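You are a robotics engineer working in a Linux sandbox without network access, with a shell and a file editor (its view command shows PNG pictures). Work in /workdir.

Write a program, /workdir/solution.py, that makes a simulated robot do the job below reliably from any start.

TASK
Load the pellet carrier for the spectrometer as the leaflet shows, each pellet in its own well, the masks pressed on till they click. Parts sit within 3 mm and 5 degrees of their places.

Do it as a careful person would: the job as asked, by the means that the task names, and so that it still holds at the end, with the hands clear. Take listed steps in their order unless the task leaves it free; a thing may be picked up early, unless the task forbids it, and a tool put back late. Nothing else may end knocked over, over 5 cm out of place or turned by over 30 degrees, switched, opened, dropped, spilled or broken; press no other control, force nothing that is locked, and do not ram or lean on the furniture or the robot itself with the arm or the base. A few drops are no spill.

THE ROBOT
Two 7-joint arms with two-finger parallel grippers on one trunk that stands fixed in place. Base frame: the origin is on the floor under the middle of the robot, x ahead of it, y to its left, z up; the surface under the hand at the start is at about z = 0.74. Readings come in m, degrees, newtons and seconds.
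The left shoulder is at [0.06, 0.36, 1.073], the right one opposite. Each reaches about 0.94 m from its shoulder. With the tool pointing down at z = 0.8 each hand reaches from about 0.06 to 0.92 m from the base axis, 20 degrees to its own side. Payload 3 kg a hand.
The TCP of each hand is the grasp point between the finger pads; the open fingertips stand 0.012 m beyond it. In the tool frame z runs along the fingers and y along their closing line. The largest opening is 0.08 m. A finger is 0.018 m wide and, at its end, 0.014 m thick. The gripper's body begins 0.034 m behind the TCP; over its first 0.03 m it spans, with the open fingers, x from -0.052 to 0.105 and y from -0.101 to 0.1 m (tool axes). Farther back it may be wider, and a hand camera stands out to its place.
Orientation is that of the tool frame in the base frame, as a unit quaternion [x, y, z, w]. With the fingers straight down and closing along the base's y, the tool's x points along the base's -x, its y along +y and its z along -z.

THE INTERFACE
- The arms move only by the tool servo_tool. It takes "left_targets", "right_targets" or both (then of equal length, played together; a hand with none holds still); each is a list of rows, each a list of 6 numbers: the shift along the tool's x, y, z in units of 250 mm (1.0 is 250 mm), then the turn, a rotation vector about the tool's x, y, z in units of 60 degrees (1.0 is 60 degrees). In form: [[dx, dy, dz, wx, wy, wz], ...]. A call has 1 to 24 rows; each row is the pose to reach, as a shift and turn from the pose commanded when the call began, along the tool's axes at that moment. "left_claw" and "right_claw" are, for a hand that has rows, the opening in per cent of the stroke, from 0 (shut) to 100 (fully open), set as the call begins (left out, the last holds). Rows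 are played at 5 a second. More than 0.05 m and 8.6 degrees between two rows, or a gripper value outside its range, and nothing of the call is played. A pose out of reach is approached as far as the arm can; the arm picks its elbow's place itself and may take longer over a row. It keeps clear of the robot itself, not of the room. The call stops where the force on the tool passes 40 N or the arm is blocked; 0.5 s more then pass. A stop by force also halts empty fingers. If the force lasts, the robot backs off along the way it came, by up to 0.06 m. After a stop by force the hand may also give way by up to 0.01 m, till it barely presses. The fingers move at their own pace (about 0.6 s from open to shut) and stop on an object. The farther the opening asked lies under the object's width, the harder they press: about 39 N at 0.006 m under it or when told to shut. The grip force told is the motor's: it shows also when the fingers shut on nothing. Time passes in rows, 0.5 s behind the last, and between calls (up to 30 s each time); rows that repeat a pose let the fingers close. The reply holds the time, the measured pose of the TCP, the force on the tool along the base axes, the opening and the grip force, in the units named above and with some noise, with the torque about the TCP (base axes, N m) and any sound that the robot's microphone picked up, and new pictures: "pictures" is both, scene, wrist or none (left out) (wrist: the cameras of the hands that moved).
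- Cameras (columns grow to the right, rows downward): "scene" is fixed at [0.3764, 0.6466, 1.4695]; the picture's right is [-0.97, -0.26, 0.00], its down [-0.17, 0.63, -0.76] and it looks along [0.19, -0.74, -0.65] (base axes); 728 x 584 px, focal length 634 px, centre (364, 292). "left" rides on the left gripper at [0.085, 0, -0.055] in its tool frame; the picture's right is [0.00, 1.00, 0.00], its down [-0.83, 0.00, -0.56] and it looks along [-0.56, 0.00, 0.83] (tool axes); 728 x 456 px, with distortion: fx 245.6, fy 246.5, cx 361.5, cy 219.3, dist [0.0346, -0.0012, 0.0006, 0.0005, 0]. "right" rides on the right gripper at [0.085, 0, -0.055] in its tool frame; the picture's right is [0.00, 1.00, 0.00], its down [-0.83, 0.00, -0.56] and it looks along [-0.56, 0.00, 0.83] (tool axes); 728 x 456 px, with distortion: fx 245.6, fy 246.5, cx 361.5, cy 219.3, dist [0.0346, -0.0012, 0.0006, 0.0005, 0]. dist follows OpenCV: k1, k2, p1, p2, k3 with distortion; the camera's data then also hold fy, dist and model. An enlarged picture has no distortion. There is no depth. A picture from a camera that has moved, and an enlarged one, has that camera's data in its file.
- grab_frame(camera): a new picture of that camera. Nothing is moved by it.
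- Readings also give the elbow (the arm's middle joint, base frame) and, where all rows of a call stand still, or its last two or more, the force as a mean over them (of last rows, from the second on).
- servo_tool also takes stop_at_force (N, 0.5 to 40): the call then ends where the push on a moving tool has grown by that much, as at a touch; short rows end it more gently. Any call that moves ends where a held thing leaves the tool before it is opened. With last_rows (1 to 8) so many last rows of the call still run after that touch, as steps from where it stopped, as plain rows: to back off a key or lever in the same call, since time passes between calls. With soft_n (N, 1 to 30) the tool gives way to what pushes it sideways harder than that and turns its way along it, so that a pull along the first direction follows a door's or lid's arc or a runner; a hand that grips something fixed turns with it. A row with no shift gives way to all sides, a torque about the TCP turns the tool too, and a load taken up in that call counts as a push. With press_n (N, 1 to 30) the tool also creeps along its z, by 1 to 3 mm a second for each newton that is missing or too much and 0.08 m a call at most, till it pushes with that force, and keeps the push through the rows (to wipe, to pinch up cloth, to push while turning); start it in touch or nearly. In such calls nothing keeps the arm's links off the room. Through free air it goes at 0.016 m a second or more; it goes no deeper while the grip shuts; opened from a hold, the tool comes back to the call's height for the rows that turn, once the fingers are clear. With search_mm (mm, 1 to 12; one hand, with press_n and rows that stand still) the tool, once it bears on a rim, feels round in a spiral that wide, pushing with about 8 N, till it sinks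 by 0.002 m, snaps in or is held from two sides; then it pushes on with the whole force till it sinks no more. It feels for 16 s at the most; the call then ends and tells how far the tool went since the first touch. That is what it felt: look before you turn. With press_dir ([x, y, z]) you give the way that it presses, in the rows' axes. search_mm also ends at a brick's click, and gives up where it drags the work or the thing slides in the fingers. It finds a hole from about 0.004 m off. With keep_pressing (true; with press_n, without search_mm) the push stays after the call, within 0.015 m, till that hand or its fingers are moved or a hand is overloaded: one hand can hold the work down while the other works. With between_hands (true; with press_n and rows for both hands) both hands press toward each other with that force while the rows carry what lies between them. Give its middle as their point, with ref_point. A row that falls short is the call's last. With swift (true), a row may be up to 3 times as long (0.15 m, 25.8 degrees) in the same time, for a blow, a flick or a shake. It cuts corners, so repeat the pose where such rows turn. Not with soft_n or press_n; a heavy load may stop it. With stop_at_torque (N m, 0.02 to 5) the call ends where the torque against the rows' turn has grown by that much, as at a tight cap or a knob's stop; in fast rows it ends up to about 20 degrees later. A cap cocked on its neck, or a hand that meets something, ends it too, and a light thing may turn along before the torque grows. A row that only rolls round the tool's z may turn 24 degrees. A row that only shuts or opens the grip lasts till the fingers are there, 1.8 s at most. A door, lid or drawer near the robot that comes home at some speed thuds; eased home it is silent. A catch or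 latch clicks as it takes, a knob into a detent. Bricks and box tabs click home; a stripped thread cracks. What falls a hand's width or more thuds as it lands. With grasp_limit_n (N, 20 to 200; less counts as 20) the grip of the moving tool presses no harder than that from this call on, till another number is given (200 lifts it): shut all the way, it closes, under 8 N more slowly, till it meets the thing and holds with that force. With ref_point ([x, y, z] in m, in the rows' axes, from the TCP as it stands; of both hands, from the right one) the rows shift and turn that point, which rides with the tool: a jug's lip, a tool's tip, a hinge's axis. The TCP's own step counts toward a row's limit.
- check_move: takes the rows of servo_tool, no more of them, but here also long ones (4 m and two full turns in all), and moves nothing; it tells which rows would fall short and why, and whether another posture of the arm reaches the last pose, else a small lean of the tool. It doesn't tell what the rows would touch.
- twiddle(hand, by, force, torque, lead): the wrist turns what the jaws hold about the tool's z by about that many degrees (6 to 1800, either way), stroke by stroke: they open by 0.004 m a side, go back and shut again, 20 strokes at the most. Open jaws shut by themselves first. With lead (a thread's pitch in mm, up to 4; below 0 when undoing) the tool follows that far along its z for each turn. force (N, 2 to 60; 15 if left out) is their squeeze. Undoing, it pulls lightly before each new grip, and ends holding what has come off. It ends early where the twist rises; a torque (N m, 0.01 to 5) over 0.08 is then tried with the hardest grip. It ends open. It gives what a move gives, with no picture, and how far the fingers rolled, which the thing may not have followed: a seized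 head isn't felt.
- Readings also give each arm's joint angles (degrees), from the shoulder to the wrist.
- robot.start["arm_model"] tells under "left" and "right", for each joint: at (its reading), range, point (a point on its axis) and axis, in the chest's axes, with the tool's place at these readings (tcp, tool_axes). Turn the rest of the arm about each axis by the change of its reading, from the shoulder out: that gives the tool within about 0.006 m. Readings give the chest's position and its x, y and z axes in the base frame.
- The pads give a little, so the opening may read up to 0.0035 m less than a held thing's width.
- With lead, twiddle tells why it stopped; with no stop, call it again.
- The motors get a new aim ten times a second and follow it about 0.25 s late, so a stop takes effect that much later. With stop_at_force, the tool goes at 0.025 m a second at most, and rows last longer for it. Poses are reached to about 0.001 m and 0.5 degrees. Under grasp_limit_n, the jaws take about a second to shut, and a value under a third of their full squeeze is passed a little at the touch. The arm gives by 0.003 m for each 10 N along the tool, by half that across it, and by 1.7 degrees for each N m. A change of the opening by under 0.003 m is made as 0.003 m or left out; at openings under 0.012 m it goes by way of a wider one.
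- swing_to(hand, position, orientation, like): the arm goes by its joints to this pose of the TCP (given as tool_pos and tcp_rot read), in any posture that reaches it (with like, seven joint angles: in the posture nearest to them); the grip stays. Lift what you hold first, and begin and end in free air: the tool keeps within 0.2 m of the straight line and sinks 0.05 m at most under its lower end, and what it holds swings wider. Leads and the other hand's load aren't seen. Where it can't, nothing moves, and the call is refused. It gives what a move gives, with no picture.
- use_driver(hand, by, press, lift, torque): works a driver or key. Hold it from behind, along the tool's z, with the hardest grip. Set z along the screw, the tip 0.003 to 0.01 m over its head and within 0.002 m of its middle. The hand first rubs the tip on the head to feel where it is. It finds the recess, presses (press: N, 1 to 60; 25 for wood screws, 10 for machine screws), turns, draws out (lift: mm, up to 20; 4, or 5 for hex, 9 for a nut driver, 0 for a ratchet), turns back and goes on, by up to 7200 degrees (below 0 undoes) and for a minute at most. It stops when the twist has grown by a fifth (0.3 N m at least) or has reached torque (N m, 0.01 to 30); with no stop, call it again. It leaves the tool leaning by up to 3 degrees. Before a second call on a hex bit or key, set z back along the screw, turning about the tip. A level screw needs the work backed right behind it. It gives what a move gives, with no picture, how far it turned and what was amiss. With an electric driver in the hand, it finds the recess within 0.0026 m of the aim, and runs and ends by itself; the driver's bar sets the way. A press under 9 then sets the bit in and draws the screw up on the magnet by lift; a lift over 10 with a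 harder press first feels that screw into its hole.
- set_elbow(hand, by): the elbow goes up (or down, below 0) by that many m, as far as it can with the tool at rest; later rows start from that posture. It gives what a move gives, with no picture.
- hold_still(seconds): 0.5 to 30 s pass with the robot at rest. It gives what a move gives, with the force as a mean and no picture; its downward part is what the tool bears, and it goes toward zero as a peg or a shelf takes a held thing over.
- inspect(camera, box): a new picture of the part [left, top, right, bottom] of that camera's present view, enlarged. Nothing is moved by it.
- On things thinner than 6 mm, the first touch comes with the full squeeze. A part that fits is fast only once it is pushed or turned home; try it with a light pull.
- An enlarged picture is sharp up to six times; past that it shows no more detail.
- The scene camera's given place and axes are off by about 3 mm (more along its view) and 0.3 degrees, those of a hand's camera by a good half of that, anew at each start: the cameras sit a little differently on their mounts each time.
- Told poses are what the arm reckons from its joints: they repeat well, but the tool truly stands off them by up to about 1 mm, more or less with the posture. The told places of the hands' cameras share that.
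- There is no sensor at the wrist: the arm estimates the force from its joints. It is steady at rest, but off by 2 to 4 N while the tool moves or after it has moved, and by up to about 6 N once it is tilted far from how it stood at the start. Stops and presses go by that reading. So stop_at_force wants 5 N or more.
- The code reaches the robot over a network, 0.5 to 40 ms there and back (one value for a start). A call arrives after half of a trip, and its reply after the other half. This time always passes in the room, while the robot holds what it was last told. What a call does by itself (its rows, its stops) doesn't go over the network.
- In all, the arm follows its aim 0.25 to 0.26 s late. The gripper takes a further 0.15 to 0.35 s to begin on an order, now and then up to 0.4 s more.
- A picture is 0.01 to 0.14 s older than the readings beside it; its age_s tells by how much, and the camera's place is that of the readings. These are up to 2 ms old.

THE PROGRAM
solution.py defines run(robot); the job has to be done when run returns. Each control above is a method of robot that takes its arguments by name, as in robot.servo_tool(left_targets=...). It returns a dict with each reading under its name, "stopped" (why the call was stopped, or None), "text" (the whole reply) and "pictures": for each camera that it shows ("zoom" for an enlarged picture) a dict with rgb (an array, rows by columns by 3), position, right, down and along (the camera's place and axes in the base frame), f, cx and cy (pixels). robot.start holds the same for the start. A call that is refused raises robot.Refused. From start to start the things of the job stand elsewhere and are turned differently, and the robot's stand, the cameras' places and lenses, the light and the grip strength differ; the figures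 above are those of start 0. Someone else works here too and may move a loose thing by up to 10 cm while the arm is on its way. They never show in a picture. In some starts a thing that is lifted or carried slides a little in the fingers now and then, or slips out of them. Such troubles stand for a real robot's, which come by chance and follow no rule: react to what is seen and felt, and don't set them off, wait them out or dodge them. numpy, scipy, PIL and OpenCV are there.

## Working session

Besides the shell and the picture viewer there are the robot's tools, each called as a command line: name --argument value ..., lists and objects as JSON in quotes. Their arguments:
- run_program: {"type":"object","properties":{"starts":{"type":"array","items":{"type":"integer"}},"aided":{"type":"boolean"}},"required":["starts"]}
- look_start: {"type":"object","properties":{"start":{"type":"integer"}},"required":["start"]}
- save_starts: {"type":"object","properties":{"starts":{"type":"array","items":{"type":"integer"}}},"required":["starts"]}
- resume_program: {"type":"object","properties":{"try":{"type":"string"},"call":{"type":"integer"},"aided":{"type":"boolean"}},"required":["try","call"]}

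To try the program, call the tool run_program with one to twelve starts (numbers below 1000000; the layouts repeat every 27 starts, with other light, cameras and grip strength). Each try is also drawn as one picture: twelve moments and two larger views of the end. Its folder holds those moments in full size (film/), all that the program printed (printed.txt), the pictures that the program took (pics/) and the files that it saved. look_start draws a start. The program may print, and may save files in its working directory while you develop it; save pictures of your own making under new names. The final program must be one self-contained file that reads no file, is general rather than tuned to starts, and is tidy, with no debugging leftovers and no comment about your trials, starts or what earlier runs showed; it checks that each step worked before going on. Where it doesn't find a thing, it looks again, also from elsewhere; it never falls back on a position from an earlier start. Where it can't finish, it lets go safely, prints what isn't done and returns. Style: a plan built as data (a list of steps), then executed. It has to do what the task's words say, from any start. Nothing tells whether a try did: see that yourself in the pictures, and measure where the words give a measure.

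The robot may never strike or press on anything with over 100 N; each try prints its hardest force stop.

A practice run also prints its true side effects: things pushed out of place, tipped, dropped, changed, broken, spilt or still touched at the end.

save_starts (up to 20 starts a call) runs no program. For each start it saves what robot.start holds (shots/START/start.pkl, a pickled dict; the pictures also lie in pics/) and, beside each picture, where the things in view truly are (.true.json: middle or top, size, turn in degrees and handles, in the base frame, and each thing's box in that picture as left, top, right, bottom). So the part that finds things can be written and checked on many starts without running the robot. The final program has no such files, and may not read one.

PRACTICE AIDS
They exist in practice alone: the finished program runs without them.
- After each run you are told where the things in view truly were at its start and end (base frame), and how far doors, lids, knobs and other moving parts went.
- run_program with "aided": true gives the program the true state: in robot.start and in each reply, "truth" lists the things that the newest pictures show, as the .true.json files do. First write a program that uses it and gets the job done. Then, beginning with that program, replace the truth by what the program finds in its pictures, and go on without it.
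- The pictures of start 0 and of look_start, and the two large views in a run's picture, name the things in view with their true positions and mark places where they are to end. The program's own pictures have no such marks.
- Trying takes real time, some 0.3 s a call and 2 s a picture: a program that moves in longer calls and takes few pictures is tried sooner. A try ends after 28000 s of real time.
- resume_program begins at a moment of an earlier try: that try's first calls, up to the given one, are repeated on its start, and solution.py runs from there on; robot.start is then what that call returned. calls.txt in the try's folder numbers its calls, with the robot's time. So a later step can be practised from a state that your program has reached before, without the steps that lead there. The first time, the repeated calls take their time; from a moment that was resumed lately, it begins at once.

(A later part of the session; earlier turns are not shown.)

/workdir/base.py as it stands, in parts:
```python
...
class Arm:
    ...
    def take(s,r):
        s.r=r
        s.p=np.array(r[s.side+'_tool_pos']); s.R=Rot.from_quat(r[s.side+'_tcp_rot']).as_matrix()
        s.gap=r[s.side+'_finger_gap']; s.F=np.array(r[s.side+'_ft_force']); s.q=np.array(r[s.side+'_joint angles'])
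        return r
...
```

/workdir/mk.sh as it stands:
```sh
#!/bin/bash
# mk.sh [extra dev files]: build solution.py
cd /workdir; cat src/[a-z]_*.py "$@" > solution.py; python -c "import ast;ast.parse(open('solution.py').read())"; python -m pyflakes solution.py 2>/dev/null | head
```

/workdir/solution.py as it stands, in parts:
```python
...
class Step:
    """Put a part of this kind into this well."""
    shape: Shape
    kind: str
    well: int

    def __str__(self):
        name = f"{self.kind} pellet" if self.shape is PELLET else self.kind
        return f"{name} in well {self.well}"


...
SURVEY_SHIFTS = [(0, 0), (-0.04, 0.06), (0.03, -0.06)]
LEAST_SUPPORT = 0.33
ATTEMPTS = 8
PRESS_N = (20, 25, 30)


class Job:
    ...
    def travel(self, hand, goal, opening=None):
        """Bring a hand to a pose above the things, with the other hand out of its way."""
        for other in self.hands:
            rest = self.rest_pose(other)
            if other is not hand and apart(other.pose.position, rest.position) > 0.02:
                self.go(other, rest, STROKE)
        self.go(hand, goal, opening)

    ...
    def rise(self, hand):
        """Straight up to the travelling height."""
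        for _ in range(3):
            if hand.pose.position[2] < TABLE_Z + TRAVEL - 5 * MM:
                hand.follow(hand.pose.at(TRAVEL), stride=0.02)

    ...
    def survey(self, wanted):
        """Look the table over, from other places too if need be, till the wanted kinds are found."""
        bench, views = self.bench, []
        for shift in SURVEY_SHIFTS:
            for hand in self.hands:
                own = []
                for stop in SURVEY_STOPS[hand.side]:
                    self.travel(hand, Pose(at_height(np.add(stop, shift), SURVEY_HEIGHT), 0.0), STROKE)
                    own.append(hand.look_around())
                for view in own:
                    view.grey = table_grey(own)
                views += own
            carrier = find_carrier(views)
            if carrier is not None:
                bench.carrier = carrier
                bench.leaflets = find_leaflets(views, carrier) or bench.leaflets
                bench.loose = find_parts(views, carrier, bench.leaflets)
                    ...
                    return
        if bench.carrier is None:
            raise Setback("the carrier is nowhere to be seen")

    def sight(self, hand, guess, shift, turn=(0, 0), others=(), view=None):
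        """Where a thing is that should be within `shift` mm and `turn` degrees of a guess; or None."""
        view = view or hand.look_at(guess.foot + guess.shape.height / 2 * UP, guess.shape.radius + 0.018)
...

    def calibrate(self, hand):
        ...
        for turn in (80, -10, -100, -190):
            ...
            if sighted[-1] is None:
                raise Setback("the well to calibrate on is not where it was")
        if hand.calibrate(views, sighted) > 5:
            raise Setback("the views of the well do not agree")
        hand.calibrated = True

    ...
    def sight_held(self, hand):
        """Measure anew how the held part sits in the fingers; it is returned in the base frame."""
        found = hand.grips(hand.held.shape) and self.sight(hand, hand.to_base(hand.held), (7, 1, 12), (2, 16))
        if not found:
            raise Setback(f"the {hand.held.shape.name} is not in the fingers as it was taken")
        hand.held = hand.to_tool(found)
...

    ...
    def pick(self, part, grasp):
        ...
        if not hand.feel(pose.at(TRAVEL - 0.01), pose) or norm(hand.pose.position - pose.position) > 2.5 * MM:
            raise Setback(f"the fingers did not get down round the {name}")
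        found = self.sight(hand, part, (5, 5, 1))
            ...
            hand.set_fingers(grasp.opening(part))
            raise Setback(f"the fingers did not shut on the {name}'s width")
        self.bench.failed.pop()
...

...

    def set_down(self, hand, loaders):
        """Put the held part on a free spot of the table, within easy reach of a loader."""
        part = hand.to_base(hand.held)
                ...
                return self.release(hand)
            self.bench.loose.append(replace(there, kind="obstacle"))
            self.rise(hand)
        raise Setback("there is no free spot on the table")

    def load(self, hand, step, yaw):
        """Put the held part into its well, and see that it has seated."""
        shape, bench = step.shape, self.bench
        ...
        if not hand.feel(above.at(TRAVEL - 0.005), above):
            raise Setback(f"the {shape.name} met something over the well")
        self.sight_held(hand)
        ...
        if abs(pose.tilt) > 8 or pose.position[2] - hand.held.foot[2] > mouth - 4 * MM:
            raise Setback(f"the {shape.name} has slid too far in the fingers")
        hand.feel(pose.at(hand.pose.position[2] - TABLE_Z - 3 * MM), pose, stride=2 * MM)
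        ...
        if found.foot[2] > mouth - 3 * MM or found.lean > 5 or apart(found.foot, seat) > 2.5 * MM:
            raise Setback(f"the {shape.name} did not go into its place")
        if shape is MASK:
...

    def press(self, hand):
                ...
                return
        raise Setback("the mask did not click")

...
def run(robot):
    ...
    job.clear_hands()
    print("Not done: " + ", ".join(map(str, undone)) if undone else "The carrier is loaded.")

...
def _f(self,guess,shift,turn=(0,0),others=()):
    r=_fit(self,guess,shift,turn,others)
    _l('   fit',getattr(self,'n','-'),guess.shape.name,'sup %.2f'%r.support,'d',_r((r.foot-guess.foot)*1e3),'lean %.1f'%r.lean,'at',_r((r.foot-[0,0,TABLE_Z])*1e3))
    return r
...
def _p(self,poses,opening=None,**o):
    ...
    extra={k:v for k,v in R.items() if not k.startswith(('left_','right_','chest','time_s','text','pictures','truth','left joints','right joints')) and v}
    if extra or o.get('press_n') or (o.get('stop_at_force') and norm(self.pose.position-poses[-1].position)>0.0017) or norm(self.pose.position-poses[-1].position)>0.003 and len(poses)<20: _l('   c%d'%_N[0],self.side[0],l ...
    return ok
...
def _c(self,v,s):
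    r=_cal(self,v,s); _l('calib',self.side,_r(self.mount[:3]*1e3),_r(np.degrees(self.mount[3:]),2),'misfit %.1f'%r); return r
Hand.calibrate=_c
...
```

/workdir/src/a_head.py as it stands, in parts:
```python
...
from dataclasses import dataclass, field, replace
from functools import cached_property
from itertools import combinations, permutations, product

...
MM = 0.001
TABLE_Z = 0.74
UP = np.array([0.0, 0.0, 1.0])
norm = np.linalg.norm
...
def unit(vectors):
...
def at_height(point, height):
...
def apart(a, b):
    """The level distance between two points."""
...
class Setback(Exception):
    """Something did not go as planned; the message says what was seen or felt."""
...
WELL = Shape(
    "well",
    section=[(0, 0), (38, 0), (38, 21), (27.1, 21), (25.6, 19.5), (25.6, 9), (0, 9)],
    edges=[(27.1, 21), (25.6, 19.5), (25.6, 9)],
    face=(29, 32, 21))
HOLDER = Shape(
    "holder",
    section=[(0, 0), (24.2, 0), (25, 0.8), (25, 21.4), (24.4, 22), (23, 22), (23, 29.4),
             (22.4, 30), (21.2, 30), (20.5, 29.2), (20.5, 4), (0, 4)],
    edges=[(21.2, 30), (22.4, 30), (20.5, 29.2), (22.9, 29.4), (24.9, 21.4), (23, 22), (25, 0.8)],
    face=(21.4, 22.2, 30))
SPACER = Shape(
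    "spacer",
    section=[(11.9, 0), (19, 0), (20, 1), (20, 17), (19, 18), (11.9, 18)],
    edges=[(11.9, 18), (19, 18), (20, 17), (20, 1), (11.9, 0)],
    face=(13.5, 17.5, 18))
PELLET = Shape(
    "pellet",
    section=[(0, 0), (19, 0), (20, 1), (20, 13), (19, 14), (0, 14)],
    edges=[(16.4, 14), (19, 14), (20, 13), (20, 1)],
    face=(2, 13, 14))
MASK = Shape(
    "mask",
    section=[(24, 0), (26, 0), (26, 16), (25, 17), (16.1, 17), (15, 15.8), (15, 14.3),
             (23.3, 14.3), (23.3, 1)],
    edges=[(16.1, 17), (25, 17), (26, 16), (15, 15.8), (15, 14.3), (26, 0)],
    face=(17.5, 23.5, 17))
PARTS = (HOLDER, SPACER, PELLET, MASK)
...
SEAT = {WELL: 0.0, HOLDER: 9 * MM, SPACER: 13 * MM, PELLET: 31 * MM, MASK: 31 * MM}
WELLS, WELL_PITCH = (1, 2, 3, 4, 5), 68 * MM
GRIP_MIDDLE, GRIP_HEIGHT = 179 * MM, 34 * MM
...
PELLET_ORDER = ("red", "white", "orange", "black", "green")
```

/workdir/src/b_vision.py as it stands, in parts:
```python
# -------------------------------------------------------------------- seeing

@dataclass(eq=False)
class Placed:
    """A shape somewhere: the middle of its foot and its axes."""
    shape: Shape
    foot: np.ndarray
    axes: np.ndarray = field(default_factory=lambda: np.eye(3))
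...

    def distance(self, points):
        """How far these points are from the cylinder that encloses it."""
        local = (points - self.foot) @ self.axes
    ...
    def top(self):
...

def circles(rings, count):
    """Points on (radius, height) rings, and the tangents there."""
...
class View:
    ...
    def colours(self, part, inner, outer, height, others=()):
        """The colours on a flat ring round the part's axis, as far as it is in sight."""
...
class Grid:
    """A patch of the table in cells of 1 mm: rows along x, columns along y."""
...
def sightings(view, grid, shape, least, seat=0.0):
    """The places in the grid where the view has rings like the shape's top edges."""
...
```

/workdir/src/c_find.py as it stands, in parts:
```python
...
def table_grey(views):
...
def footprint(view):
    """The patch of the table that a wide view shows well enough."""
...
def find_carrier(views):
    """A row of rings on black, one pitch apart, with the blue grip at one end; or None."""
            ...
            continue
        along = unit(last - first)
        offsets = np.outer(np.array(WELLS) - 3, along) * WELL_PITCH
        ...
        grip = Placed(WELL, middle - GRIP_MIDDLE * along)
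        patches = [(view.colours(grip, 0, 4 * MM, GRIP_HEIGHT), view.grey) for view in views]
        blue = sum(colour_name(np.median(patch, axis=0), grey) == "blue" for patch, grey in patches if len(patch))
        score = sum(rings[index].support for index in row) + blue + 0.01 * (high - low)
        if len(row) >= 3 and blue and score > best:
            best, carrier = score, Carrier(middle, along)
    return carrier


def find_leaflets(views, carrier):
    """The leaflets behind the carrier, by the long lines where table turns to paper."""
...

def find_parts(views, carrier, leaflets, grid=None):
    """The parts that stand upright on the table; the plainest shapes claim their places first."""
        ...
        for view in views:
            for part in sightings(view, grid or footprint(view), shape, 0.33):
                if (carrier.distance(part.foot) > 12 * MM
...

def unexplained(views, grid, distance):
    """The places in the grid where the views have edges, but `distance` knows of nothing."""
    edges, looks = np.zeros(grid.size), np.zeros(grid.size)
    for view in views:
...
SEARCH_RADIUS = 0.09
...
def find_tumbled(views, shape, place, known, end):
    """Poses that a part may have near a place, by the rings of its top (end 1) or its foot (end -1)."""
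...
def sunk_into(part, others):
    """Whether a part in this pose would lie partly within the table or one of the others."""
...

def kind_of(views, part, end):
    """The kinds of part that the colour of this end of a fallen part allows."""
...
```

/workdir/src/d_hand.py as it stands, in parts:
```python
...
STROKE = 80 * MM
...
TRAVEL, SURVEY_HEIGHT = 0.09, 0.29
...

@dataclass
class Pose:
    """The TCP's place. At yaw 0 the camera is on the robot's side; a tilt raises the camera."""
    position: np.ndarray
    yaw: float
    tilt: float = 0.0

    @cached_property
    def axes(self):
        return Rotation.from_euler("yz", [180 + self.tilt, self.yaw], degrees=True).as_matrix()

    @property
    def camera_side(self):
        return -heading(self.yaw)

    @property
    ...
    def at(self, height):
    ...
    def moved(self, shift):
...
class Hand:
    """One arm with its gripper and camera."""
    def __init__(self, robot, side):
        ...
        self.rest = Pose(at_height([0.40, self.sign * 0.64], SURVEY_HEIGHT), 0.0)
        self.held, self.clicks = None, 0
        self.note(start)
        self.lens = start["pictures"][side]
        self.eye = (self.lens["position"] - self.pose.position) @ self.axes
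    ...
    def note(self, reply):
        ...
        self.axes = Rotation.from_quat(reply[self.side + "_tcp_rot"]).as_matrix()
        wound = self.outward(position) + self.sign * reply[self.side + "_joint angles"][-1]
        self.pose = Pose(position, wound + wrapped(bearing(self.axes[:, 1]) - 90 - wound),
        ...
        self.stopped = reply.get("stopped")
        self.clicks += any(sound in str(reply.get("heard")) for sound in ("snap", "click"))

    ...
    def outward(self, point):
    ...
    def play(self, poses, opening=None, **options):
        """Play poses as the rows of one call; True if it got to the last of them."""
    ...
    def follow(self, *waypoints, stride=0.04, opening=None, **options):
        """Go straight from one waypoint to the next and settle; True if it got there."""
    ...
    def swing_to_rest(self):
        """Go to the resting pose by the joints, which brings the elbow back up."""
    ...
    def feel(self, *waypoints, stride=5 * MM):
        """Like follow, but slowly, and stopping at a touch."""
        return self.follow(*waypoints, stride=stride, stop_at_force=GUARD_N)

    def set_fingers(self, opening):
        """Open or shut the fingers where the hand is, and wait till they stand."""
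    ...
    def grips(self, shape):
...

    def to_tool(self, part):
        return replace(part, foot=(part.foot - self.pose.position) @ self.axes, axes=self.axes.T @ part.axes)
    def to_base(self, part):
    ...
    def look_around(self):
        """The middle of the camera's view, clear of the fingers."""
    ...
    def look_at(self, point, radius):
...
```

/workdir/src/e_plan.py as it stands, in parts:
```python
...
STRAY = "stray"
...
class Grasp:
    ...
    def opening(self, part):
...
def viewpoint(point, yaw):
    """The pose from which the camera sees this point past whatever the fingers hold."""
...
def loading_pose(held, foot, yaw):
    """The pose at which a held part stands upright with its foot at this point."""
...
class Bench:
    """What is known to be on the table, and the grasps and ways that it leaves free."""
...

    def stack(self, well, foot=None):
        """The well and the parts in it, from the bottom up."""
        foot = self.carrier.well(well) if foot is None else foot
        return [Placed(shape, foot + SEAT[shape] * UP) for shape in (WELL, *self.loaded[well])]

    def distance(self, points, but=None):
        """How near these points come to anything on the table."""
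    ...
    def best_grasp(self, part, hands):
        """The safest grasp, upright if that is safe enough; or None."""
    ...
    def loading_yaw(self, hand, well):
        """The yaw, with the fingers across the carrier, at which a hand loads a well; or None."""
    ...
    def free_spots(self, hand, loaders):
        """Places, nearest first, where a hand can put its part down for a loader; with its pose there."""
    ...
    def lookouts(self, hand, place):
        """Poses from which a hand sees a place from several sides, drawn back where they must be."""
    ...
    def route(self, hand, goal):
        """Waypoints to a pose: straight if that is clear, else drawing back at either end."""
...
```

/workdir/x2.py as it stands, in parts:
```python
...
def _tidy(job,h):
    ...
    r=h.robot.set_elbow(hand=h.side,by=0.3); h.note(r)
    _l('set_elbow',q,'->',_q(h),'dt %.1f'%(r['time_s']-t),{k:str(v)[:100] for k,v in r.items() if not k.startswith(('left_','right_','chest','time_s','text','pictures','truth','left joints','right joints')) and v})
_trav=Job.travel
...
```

View /workdir/pics/m1.png

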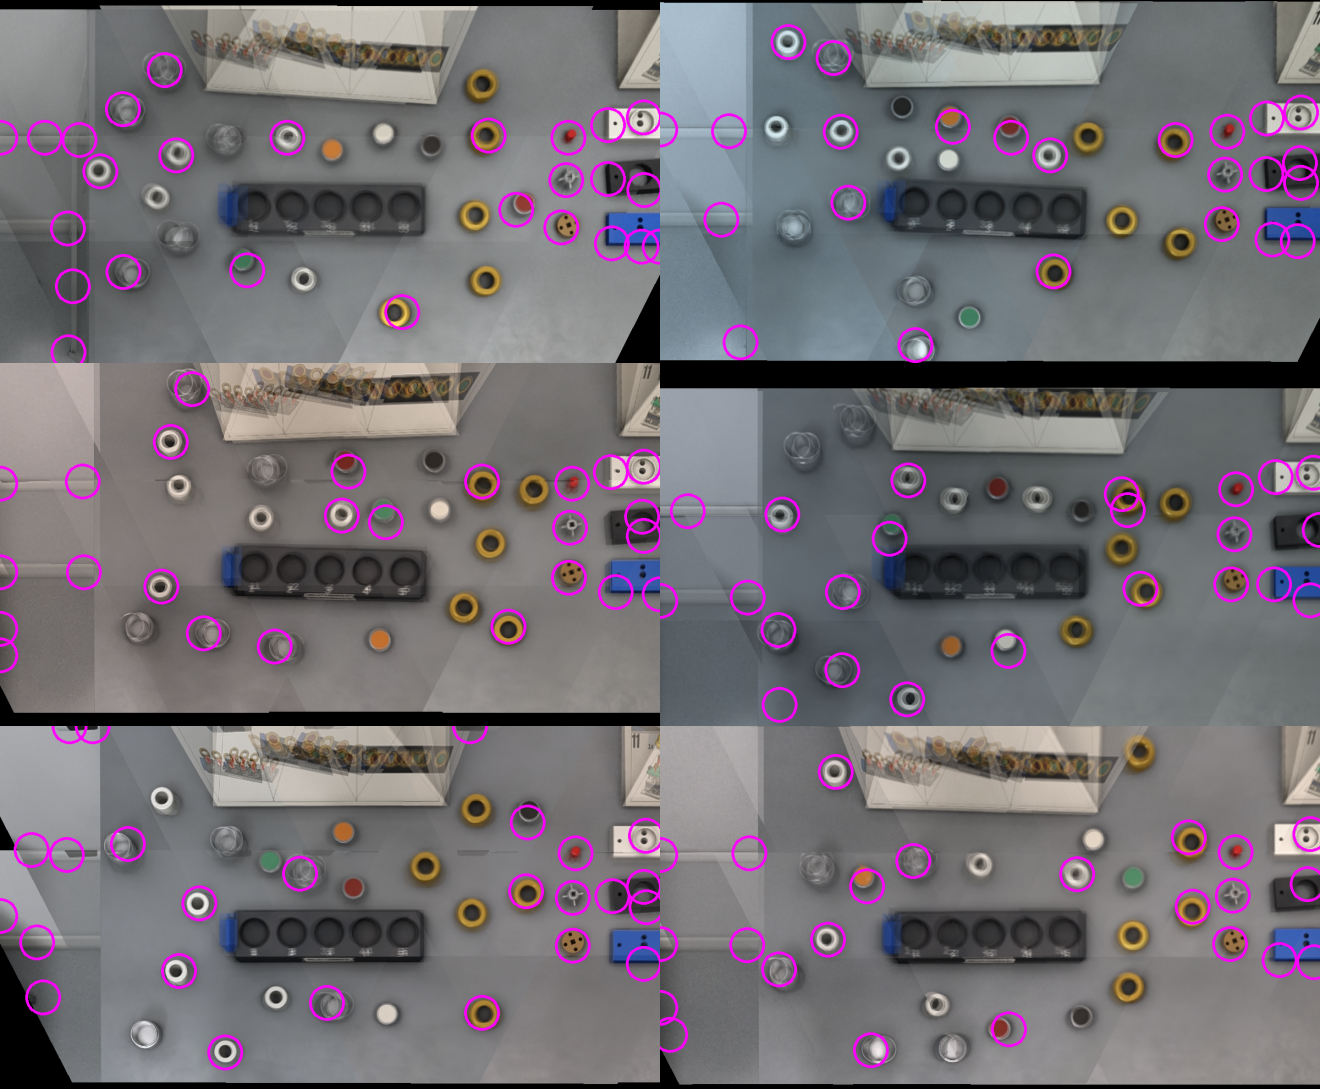

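```bash
cd /workdir; python - <<'EOF'
s=open('src/c_find.py').read()
a=s.index('@dataclass\nclass Carrier'); b=s.index('    def distance(self, points):\n        """How far these points are from its body')
s=s[:a]+'''@dataclass
class Carrier:
    """The foot of each of its wells, as last seen."""
    wells: dict

    @property
    def middle(self):
        return np.mean(list(self.wells.values()), axis=0)

    @property
    def along(self):
        """The level direction from well 1 to well 5."""
        return unit(sum((number - 3) * foot for number, foot in self.wells.items()))

'''+s[b:]
a=s.index('        along = unit(last - first)'); b=s.index('        patches = [(view.colours(grip')
s=s[:a]+'''        row = first + np.outer(np.array(WELLS) - low, unit(last - first)) * WELL_PITCH
        misses = norm(feet - row[:, None], axis=2)
        seen, nearest = misses.min(axis=1) < 6 * MM, misses.argmin(axis=1)
        if seen.sum() < 3:
            continue
        candidate = Carrier(dict(zip(WELLS, np.where(seen[:, None], feet[nearest], row))))
        grip = Placed(WELL, candidate.middle - GRIP_MIDDLE * candidate.along)
'''+s[b:]
a=s.index('        score = sum(rings[index].support for index in row)'); b=s.index('    return carrier\n')
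s=s[:a]+'''        score = sum(rings[index].support for index in nearest[seen]) + blue
        if blue and score > best:
            best, carrier = score, candidate
'''+s[b:]
s=s.replace('''def unexplained(views, grid, distance):
    """The places in the grid where the views have edges, but `distance` knows of nothing."""
''','''def unexplained(views, carrier, distance):
    """The places round the carrier where the views have edges, but `distance` knows of nothing."""
    grid = Grid(carrier.middle + [0.05, 0, 0], np.array([0.33, 0.41]))
''')
s=s.replace("def find_parts(views, carrier, leaflets, grid=None):","def find_parts(views, carrier, leaflets):").replace("sightings(view, grid or footprint(view), shape, 0.33)","sightings(view, footprint(view), shape, 0.33)")
s=s.replace("def kind_of(views, part, end):","def possible_kinds(views, part, end):")
open('src/c_find.py','w').write(s)
s=open('src/e_plan.py').read()
s=s.replace("self.carrier.well(well)","self.carrier.wells[well]")
s=s.replace('''    def stack(self, well, foot=None):
        """The well and the parts in it, from the bottom up."""
        foot = self.carrier.wells[well] if foot is None else foot
        return [Placed(shape, foot + SEAT[shape] * UP) for shape in (WELL, *self.loaded[well])]
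''','''    def seat(self, shape, well):
        """A shape at its place in a well."""
        return Placed(shape, self.carrier.wells[well] + SEAT[shape] * UP)

    def stack(self, well):
        """The well and the parts in it, from the bottom up."""
        return [self.seat(shape, well) for shape in (WELL, *self.loaded[well])]

    def locate(self, views, well):
        """Measure a well anew, on its holder if it has one; the height error, or None if it isn't seen."""
        stack = self.stack(well)
        guess = stack.pop(min(1, len(stack) - 1))
        found = fit(views, guess, (10, 10, 2), others=stack)
        if found.support < LEAST_SUPPORT:
            return None
        self.carrier.wells[well] = at_height(found.foot, 0)
        return found.foot[2] - guess.foot[2]
''')
open('src/e_plan.py','w').write(s)
s=open('src/b_vision.py').read()
s=s.replace('''# -------------------------------------------------------------------- seeing

''','''# -------------------------------------------------------------------- seeing

# The share of an outline that has to lie on edges of the picture for a thing to count as seen.
LEAST_SUPPORT = 0.33


''')
open('src/b_vision.py','w').write(s)
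EOF
python - <<'EOF'
s=open('/workdir/src/e_plan.py').read()
s=s.replace('''on its holder if it has one; the height error, or None if it isn't seen."""''','''on its holder if it has one; False if it is not seen."""''')
s=s.replace('''        if found.support < LEAST_SUPPORT:
            return None
        self.carrier.wells[well] = at_height(found.foot, 0)
        return found.foot[2] - guess.foot[2]
''','''        if found.support > LEAST_SUPPORT:
            self.carrier.wells[well] = at_height(found.foot, 0)
        return found.support > LEAST_SUPPORT
''')
open('/workdir/src/e_plan.py','w').write(s)
EOF
cat > src/f_job.py <<'EOF'
# ------------------------------------------------------------------- the job

@dataclass
class Step:
    """Put a part of this kind into this well."""
    shape: Shape
    kind: str
    well: int

    def __str__(self):
        name = f"{self.kind} pellet" if self.shape is PELLET else self.kind
        return f"{name} in well {self.well}"


PLAN = [
    *(Step(HOLDER, "holder", well) for well in WELLS),
    *(Step(SPACER, "spacer", well) for well in WELLS),
    *(Step(PELLET, colour, well) for colour, well in zip(PELLET_ORDER, WELLS)),
    *(Step(MASK, "mask", well) for well in WELLS),
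]

SURVEY_STOPS = {"left": [(0.42, 0.33), (0.42, 0.05), (0.68, 0.05), (0.68, 0.33)],
                "right": [(0.42, -0.45), (0.42, -0.2), (0.68, -0.2), (0.68, -0.45)]}
SURVEY_SHIFTS = [(0, 0), (-0.04, 0.06), (0.03, -0.06)]
PRESS_N = (20, 25, 30)
ATTEMPTS = 12


class Job:
    """Carries out a plan. `doubts` are the places where a part was lost or did not sit as it should."""

    def __init__(self, robot, plan):
        self.hands = [Hand(robot, "left"), Hand(robot, "right")]
        self.mishaps = (Setback, robot.Refused)
        self.bench = Bench()
        self.pending = list(plan)
        self.doubts = []
        self.clicked = set()
        self.shaken = True

    # Moving about

    def go(self, hand, goal, opening=None):
        waypoints = self.bench.route(hand, goal) if self.bench.carrier else [goal]
        if not hand.follow(*waypoints, opening=opening):
            raise Setback(f"the {hand.side} hand did not get to its goal ({hand.stopped or 'it fell short'})")

    def travel(self, hand, goal, opening=None):
        """Bring a hand to a pose above the things, with the other hand out of its way."""
        for other in self.hands:
            if other is not hand:
                self.park(other)
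        self.go(hand, goal, opening)

    def rise(self, hand):
        """Straight up to the travelling height."""
        for _ in range(3):
            if hand.pose.position[2] < TABLE_Z + TRAVEL - 5 * MM:
                hand.follow(hand.pose.at(TRAVEL), stride=0.02)

    def park(self, hand):
        """Take an empty hand up and aside, and from there by its joints to its rest."""
        if not hand.resting:
            self.rise(hand)
            aside = Pose(at_height([0.54, hand.sign * 0.46], SURVEY_HEIGHT), 0.0)
            hand.follow(*self.bench.route(hand, aside) if self.bench.carrier else [aside], opening=STROKE)
            if hand.pose.position[2] < TABLE_Z + TRAVEL + 0.08:
                raise Setback(f"the {hand.side} hand did not get clear of the table")
            hand.swing_to_rest()

    # Looking

    def sight(self, hand, guess, shift, turn=(0, 0), others=()):
        """Where a thing is that should be within `shift` mm and `turn` degrees of a guess; or None."""
        found = fit([hand.look_at(guess.middle, guess.shape.radius + 0.018)], guess, shift, turn, others)
        return found if found.support > LEAST_SUPPORT else None

    def sight_held(self, hand):
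        """Measure anew how the held part sits in the fingers; it is returned in the base frame."""
        found = hand.grips(hand.held.shape) and self.sight(hand, hand.to_base(hand.held), (7, 1, 12), (2, 16))
        if not found:
            raise Setback(f"the {hand.held.shape.name} is not in the fingers as it was taken")
        hand.held = hand.to_tool(found)
        return found

    def calibrate(self, hand):
        """Find how the camera sits on the hand, by looking at one empty well from four sides."""
        foot = min(self.bench.carrier.wells.values(), key=lambda foot: apart(foot, hand.shoulder))
        well, views, sighted = Placed(WELL, foot), [], []
        for turn in (80, -10, -100, -190):
            self.travel(hand, viewpoint(foot, hand.outward(foot) + hand.sign * turn), STROKE)
            views.append(hand.look_at(well.top, 0.045))
            sighted.append(fit(views[-1:], well, (10, 10, 4)))
            if sighted[-1].support < LEAST_SUPPORT:
                raise Setback("the well to calibrate on is not where it was")
        if hand.calibrate(views, sighted) > 5:
            raise Setback("the views of the well do not agree")
        hand.calibrated = True

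    def survey(self, shift):
        """Pictures of the whole table."""
        views = []
        for hand in self.hands:
            own = []
            for stop in SURVEY_STOPS[hand.side]:
                self.travel(hand, Pose(at_height(np.add(stop, shift), SURVEY_HEIGHT), 0.0), STROKE)
                own.append(hand.look_around())
            hand.grey = table_grey(own)
            for view in own:
                view.grey = hand.grey
            views += own
        return views

    def missing(self):
        """The kinds of part that are still needed but not known to stand on the table."""
        return Counter(step.kind for step in self.pending) - Counter(part.kind for part in self.bench.loose)

    def take_stock(self):
        """Find everything anew, from other places too if need be; it ends early at a fallen part."""
        bench, views = self.bench, []
        for shift in SURVEY_SHIFTS:
            views += self.survey(shift)
            carrier = find_carrier(views)
            if carrier is None:
                continue
            before, bench.carrier = bench.loose, carrier
            bench.leaflets = find_leaflets(views, carrier) or bench.leaflets
            bench.loose = find_parts(views, carrier, bench.leaflets)
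            for hand in self.hands:
                if not hand.calibrated:
                    self.calibrate(hand)
            for place in self.places_to_search(views):
                if self.search(place, before):
                    return
            if bench.leaflets and not self.missing():
                return
        if bench.carrier is None:
            raise Setback("the carrier is nowhere to be seen")

    def places_to_search(self, views):
        """The places in doubt, then, while a part is missing, others where it may lie."""
        bench = self.bench
        last = self.doubts[-1] if self.doubts else bench.carrier.middle
        while self.doubts:
            yield self.doubts[-1]
            self.doubts.pop()
        if self.missing():
            places = [bench.carrier.wells[well] for well in (1, 3, 5)] + unexplained(views, bench.carrier, bench.distance)
            for place in sorted(places, key=lambda place: apart(place, last))[:8]:
                if self.missing():
                    yield place

    def search(self, place, before):
        """Look closely at a place. True if a fallen part lies there, which is added to the loose ones."""
        bench, place = self.bench, at_height(place, 0.025)
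        hand, poses = max(((hand, bench.lookouts(hand, place)) for hand in self.hands),
                          key=lambda option: len(option[1]) - apart(option[0].shoulder, place))
        views = []
        for pose in poses:
            self.travel(hand, pose, STROKE)
            views.append(hand.look_at(place, SEARCH_RADIUS))
        if len(views) < 2:
            return False
        near = [part for part in bench.loose if apart(part.foot, place) < SEARCH_RADIUS]
        checked = [fit(views, part, (6, 6, 1)) for part in near]
        bench.loose = [part for part in bench.loose if part not in near] + [
            part for part in checked if part.support > SURE_SUPPORT]
        for well, foot in list(bench.carrier.wells.items()):
            if apart(foot, place) < SEARCH_RADIUS:
                bench.locate(views, well)
        while part := self.find_missing(views, place):
            if not self.count_in(part):
                covered = [old for old in before if old.kind != STRAY and apart(old.foot, part.foot) < 0.06
                           and all(apart(old.foot, new.foot) > 0.02 for new in bench.loose)]
                bench.loose += [replace(old, kind="covered") for old in covered if not sunk_into(old, [part])]
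                bench.loose.append(replace(part, kind=STRAY))
                return True
        return False

    def find_missing(self, views, place):
        """The missing part that these views show best, right way up if there is such; or None."""
        bench, missing = self.bench, self.missing()
        known = [part for part in bench.loose + [part for well in WELLS for part in bench.stack(well)]
                 if apart(part.foot, place) < SEARCH_RADIUS + 0.07]
        for end, least in ((1, SURE_SUPPORT), (-1, SURE_SUPPORT + 0.08)):
            found = [replace(part, kind=kind)
                     for shape in PARTS if any(step.shape is shape and missing[step.kind] for step in self.pending)
                     for part in find_tumbled(views, shape, place, known, end)
                     if part.support > least and all(leaflet.distance(part.middle) > 0 for leaflet in bench.leaflets)
                     for kind in possible_kinds(views, part, end) if missing[kind]]
            if found:
                return max(found, key=lambda part: part.support)
        return None

    def count_in(self, part):
        """If a part that was found lies in a place meant for it, finish its step there."""
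        for step in self.pending:
            if step.kind == part.kind and self.is_due(step) and is_seated(part, self.bench.seat(step.shape, step.well)):
                if step.shape is MASK and step.well not in self.clicked:
                    self.press_lying(part, step.well)
                self.finish(step)
                return True
        return False

    # Handling

    def choose(self, kind, loaders):
        """A part of this kind and the grasp for it; parts that a loader can take upright come first."""
        bench, options = self.bench, []
        for part in bench.loose:
            for hands in (loaders, self.hands) if part.kind == kind else ():
                grasp = bench.best_grasp(part, hands)
                if grasp:
                    direct = grasp.hand in loaders and grasp.tilt == 0
                    ahead = (part.foot - bench.carrier.middle) @ bench.carrier.along
                    options.append((grasp.risk + 12 * (not direct) + 10 * ahead + grasp.hand.resting, part, grasp))
        if not options:
            raise Setback(f"no {kind} part is in sight and in reach")
        return min(options, key=lambda option: option[0])[1:]

    def look_again(self, hand, part, shift):
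        """Check that a part on the table stands within `shift` mm of its place, and measure it anew."""
        if part.kind != STRAY:
            found = self.sight(hand, part, (shift + 2, shift + 2, 1.5))
            if found is None or apart(found.foot, part.foot) > shift * MM:
                raise Setback(f"the {part.shape.name} is not where it was")
            part.foot = found.foot

    def grip(self, part, grasp):
        """Shut the fingers on a part, where it lies."""
        hand, name = grasp.hand, part.shape.name
        self.bench.failed.append((hand, grasp.pose(part)))
        self.doubts.append(part.middle)
        self.travel(hand, grasp.pose(part).at(TRAVEL), grasp.opening(part))
        self.look_again(hand, part, 9)
        pose = grasp.pose(part)
        if not hand.feel(pose.at(TRAVEL - 0.01), pose) or norm(hand.pose.position - pose.position) > 2.5 * MM:
            raise Setback(f"the fingers did not get down round the {name}")
        self.look_again(hand, part, 3)
        hand.set_fingers(0.0)
        if not hand.grips(part.shape):
            hand.set_fingers(grasp.opening(part))
            raise Setback(f"the fingers did not shut on the {name}'s width")
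        self.bench.failed.pop()
        self.doubts.pop()
        hand.take(part)

    def pick(self, part, grasp):
        self.grip(part, grasp)
        self.bench.loose.remove(part)
        self.rise(grasp.hand)

    def release(self, hand):
        part, hand.held = hand.held, None
        hand.set_fingers(2 * (part.shape.radius + 5 * MM))
        self.rise(hand)

    def set_down(self, hand, loaders):
        """Put the held part on a free spot of the table, within easy reach of a loader."""
        for there, pose in islice(self.bench.free_spots(hand, loaders), 4):
            self.travel(hand, pose.at(TRAVEL))
            hand.feel(pose.moved(12 * MM * UP)) and hand.feel(pose, stride=2.5 * MM)
            if hand.pose.position[2] < pose.position[2] + 13 * MM:
                self.bench.loose.append(there)
                return self.release(hand)
            self.bench.loose.append(replace(there, kind="obstacle"))
            self.rise(hand)
        raise Setback("there is no free spot on the table")

    def lower_into(self, hand, step, yaw):
        """Bring the held part down into its well, measuring it in the fingers before each try."""
        shape, stack = step.shape, self.bench.stack(step.well)
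        seat = self.bench.seat(shape, step.well).foot
        mouth = max(part.top[2] for part in stack)
        rim = stack[0 if shape in (HOLDER, MASK) else 1].top[2]
        above = loading_pose(hand.held, np.r_[seat[:2], mouth + 15 * MM], yaw)
        if not hand.feel(above.at(TRAVEL - 0.005), above):
            self.doubts.append(seat)
            raise Setback(f"the {shape.name} met something over the well")
        self.sight_held(hand)
        for _ in range(3):
            pose = loading_pose(hand.held, seat, yaw)
            short = max(0, rim + MM + pose.tip_drop - pose.position[2])
            if abs(pose.tilt) > 8 or seat[2] + short > mouth - 4 * MM:
                raise Setback(f"the {shape.name} has slid too far in the fingers")
            pose = pose.moved(short * UP)
            level = max(hand.pose.position[2] - 3 * MM, pose.position[2]) - TABLE_Z
            hand.feel(pose.at(level), pose, stride=2 * MM)
            found = self.sight_held(hand)
            if (found.foot[2] < min(mouth - 3 * MM, seat[2] + short + 3 * MM)
                    and found.lean < 5 and apart(found.foot, seat) < 2.5 * MM):
                return
        self.doubts.append(seat)
        raise Setback(f"the {shape.name} did not go into its place")

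    def load(self, hand, step, yaw):
        """Put the held part into its well, and see that it has seated."""
        bench = self.bench
        foot = bench.carrier.wells[step.well]
        self.travel(hand, viewpoint(foot, yaw))
        if not bench.locate([hand.look_at(at_height(foot, 0.022), 0.048)], step.well):
            raise Setback(f"well {step.well} is not where it was")
        self.lower_into(hand, step, yaw)
        seat = bench.seat(step.shape, step.well)
        self.doubts.append(seat.foot)
        if step.shape is MASK:
            self.press(hand, step.well)
        else:
            self.release(hand)
        self.travel(hand, viewpoint(seat.foot, yaw))
        found = self.sight(hand, seat, (3, 3, 8), (10, 10), bench.stack(step.well))
        if found is None or not is_seated(found, seat):
            raise Setback(f"the {step.shape.name} has not seated")
        self.doubts.pop()
        self.finish(step)

    def press(self, hand, well):
        """Press the held mask down, harder each time, till it is heard to click; then let it go."""
        for force in PRESS_N:
            if not hand.clicked:
                hand.play([hand.pose] * 8, press_n=force)
        self.release(hand)
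        if not hand.clicked:
            raise Setback("the mask did not click")
        self.clicked.add(well)

    def press_lying(self, mask, well):
        """Press on a mask that lies on its pellet already."""
        grasp = self.bench.best_grasp(mask, self.hands)
        if grasp is None or grasp.tilt:
            raise Setback("the mask can't be reached from above")
        self.grip(replace(mask, kind=STRAY), grasp)
        self.press(grasp.hand, well)

    # Working through the plan

    def is_due(self, step):
        """Whether all that goes under this step's part is in its well."""
        return len(self.bench.loaded[step.well]) == PARTS.index(step.shape)

    def finish(self, step):
        self.bench.loaded[step.well].append(step.shape)
        self.pending.remove(step)

    def empty_hands(self):
        """Put down what a hand still holds, and note where one has lost its part."""
        for hand in self.hands:
            part, hand.held = hand.held, None
            if part:
                hand.set_fingers(0.0)
                if hand.gap > 2 * part.shape.radius - 8 * MM:
                    hand.held = part
                    self.rise(hand)
                    self.set_down(hand, [hand])
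                else:
                    self.doubts.append(hand.pose.position)
            self.rise(hand)

    def advance(self, step):
        """One move towards a step: clear a fallen part away, bring its part nearer, or load it."""
        yaws = {hand: self.bench.loading_yaw(hand, step.well) for hand in self.hands}
        loaders = [hand for hand in self.hands if yaws[hand] is not None]
        stray = any(part.kind == STRAY for part in self.bench.loose)
        part, grasp = self.choose(STRAY if stray else step.kind, loaders)
        self.pick(part, grasp)
        if stray:
            self.set_down(grasp.hand, self.hands)
            self.doubts.append(self.bench.loose[-1].foot)
            self.shaken = True
        elif grasp.tilt or grasp.hand not in loaders:
            self.set_down(grasp.hand, loaders)
        else:
            self.load(grasp.hand, step, yaws[grasp.hand])

    def accomplish(self, step):
        """Work on a step, taking stock after each setback, till it is done or proves hopeless."""
        for _ in range(ATTEMPTS):
            try:
                if self.shaken:
                    self.empty_hands()
                    self.take_stock()
                    self.shaken = False
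                if step not in self.pending or not any(part.kind in (step.kind, STRAY) for part in self.bench.loose):
                    return
                self.advance(step)
            except self.mishaps as mishap:
                print(f"{step}: {mishap}")
                self.shaken = True

    def carry_out(self):
        """Do the steps in their order, leaving a well alone once one of its steps has failed."""
        undone = []
        while self.pending:
            step = self.pending[0]
            self.accomplish(step)
            if step in self.pending:
                undone += [other for other in self.pending if other.well == step.well]
                self.pending = [other for other in self.pending if other.well != step.well]
        return undone

    def clear_hands(self):
        """Let go of everything and take both hands away."""
        for action in (self.empty_hands, *(partial(self.park, hand) for hand in self.hands)):
            try:
                action()
            except self.mishaps as mishap:
                print(f"while clearing the hands: {mishap}")


def run(robot):
    job = Job(robot, PLAN)
    undone = job.carry_out()
    job.clear_hands()
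    print("Not done: " + ", ".join(map(str, undone)) if undone else "The carrier is loaded.")
EOF
python - <<'EOF'
import os; os.chdir('/workdir')
s=open('src/a_head.py').read()
s=s.replace("from functools import cached_property","from functools import cached_property, partial").replace("import combinations, permutations","import combinations, islice, permutations")
open('src/a_head.py','w').write(s)
s=open('src/b_vision.py').read()
s=s.replace("LEAST_SUPPORT = 0.33\n","LEAST_SUPPORT = 0.33\n# The share that is asked of a thing whose pose was not known before.\nSURE_SUPPORT = 0.42\n")
s=s.replace('''def circles(rings''','''def is_seated(part, seat):
    return apart(part.foot, seat.foot) < 3.5 * MM and abs(part.foot[2] - seat.foot[2]) < 2.2 * MM and part.lean < 4


def circles(rings''')
open('src/b_vision.py','w').write(s)
s=open('src/d_hand.py').read()
s=s.replace("self.held, self.clicks = None, 0","self.held, self.clicked = None, False")
s=s.replace("self.clicks += any(","self.clicked |= any(")
s=s.replace('''    def to_tool(self, part):''','''    def take(self, part):
        """Note that the fingers have shut on this part, which centres it between them."""
        normal = unit(self.axes.T @ part.axes[:, 2] * [1, 0, 1])
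        middle = (part.middle - self.pose.position) @ self.axes * [1, 0, 1]
        axes = np.array([np.cross([0, -1, 0], normal), [0, -1, 0], normal]).T
        self.held = replace(part, foot=middle - part.shape.height / 2 * normal, axes=axes)
        self.clicked = False

    def to_tool(self, part):''')
open('src/d_hand.py','w').write(s)
EOF
cat > dbg.py <<'EOF'


# ---- development log
_LOG=open('log.txt','w'); _N=[0]; _T=[0.0]; _JOB=[]
def _l(*a): print('%6.1f'%_T[0],*a,file=_LOG,flush=True)
_r=lambda a,k=1:np.round(np.array(a,float),k).tolist()
_mm=lambda p:_r((np.array(p)-[0,0,TABLE_Z])*1e3)
_fit=fit
def fit(views,guess,shift,turn=(0,0),others=()):
    r=_fit(views,guess,shift,turn,others)
    if len(views)==1 or r.support>0.3: _l('   fit',getattr(views[0],'n','-'),'x%d'%len(views),guess.shape.name,'sup %.2f'%r.support,'d',_r((r.foot-guess.foot)*1e3),'lean %.1f'%r.lean,'at',_mm(r.foot))
    return r
_view=Hand.view
def _v(self,box):
    v=_view(self,box); _N[0]+=1; v.n='p%d'%_N[0]; return v
Hand.view=_v
_note=Hand.note
def _nt(self,R):
    _note(self,R); self.reply=R
    if R['time_s']>0: _T[0]=R['time_s']; _N[0]+=1
Hand.note=_nt
_play=Hand.play
def _p(self,poses,opening=None,**o):
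    ok=None
    try: ok=_play(self,poses,opening,**o); return ok
    finally:
        R=self.reply
        extra={k[:28]:str(v)[:70] for k,v in R.items() if not k.startswith(('left_','right_','chest','time_s','text','pictures','truth','left joints','right joints','stopped in')) and v}
        if extra or not ok or o.get('press_n') or norm(self.pose.position-poses[-1].position)>(0.0017 if o.get('stop_at_force') else 0.003) and len(poses)<20:
            _l('   c%d'%_N[0],self.side[0],len(poses),'err',_r((self.pose.position-poses[-1].position)*1e3),'at',_mm(self.pose.position),'F',_r(R[self.side+'_ft_force']),'gap %.1f'%(self.gap*1e3),extra or '')
Hand.play=_p
def _wrap(name,desc):
    f=getattr(Job,name)
    def g(self,*a,**k):
        _l('c%d'%_N[0],name,desc(self,*a,**k)); _JOB[:]=[self]
        try: return f(self,*a,**k)
        except Exception as e:
            if not getattr(e,'told',0): _l('SETBACK',name,repr(e)[:200]); e.told=1
            raise
    setattr(Job,name,g)
_wrap('grip',lambda s,p,g:'%s %s %s lean %.0f %s yaw %.0f tilt %d aside %d raised %.4f risk %.1f'%(p.kind,p.shape.name,_mm(p.foot),p.lean,g.hand.side,g.yaw,g.tilt,g.aside,g.raised,g.risk))
_wrap('load',lambda s,h,st,y:'%s %s %.0f'%(st,h.side,y))
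_wrap('set_down',lambda s,h,*a:h.side)
_wrap('take_stock',lambda s:'doubts %s'%[_mm(d) for d in s.doubts])
_wrap('search',lambda s,p,b:'%s missing %s'%(_mm(p),dict(s.missing())))
_wrap('count_in',lambda s,p:'%s %s lean %.0f sup %.2f'%(p.kind,_mm(p.middle),p.lean,p.support))
_wrap('advance',lambda s,st:str(st))
_wrap('finish',lambda s,st:str(st))
_cal=Hand.calibrate
def _c(self,v,s):
    r=_cal(self,v,s); _l('calib',self.side,_r(self.mount[:3]*1e3),_r(np.degrees(self.mount[3:]),2),'misfit %.1f'%r); return r
Hand.calibrate=_c
_fp=find_parts
def find_parts(*a,**k):
    r=_fp(*a,**k); _l('found',dict(Counter(p.kind for p in r))); return r
_go=Job.go
def _g(self,hand,goal,opening=None):
    try: _go(self,hand,goal,opening)
    finally: _l('   go',hand.side[0],_r(goal.position,2),round(goal.yaw),round(goal.tilt),'q',[round(x) for x in hand.reply[hand.side+'_joint angles']])
Job.go=_g
_acc=Job.accomplish
def _a(self,step):
    _acc(self,step)
    if step in self.pending: _l('GIVEUP',step); self.pending=[step]
Job.accomplish=_a
EOF
cat > sb.sh <<'EOF'
#!/bin/bash
# sb.sh RUN [before] [after] [max]: the log round each setback
grep -m ${4:-9} -B${2:-6} -A${3:-0} SETBACK runs/$1/log.txt | sed 's/np.float64//; s/, /,/g' | cut -c1-210
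EOF
cat > ev.sh <<'EOF'
#!/bin/bash
# ev.sh NNN: the events of each start of a run
for d in runs/$1_start*; do echo "== $d $(tail -1 $d/printed.txt | cut -c1-150) t=$(tail -1 $d/log.txt | cut -c1-7)"; grep -E "SETBACK|count_in|GIVEUP|INJECT|grip stray" $d/log.txt | sed 's/Setback(//; s/, /,/g' | cut -c1-140; done
EOF
chmod +x ev.sh; ./mk.sh dbg.py; python - <<'EOF'
exec(open('/workdir/dev.py').read())
import pickle
st=pickle.load(open('/workdir/shots/0/start.pkl','rb'))
class R: start=st; Refused=KeyError
j=Job(R,PLAN); h=j.hands[0]; print(h.pose,h.resting)
h.pose=Pose(np.array([.5,0,.76]),-90); h.axes=h.pose.axes
h.take(Placed(HOLDER,np.array([.501,0.001,.74]))); print(h.held.axes,h.held.foot,np.linalg.det(h.held.axes)); print(h.to_base(h.held).axes, h.pose.camera_side)
EOF
```

```text
Pose(position=array([0.4852, 0.0079, 0.9855]), yaw=np.float64(-1.4210854715202004e-14), tilt=np.float64(0.0)) False
[[ 1.  0. -0.]
 [ 0. -1.  0.]
 [-0.  0. -1.]] [0.001 0.    0.02 ] 1.0
[[-0. -1.  0.]
 [ 1. -0.  0.]
 [ 0.  0.  1.]] [-0.  1. -0.]
```

```bash
cd /workdir; python - <<'EOF'
s=open('src/f_job.py').read()
s=s.replace('''            yield self.doubts[-1]
            self.doubts.pop()
''','''            yield self.doubts.pop()
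''')
s=s.replace('''                bench.loose.append(replace(part, kind=STRAY))
''','''                bench.loose.append(replace(part, kind=STRAY))
                self.doubts.append(place)
''')
s=s.replace("near = [part for part in bench.loose if apart(part.foot, place) < SEARCH_RADIUS]","near = [part for part in bench.loose if apart(part.foot, place) < SEARCH_RADIUS - 0.015]")
open('src/f_job.py','w').write(s)
EOF
./mk.sh dbg.py
```

```text
(no output)
```

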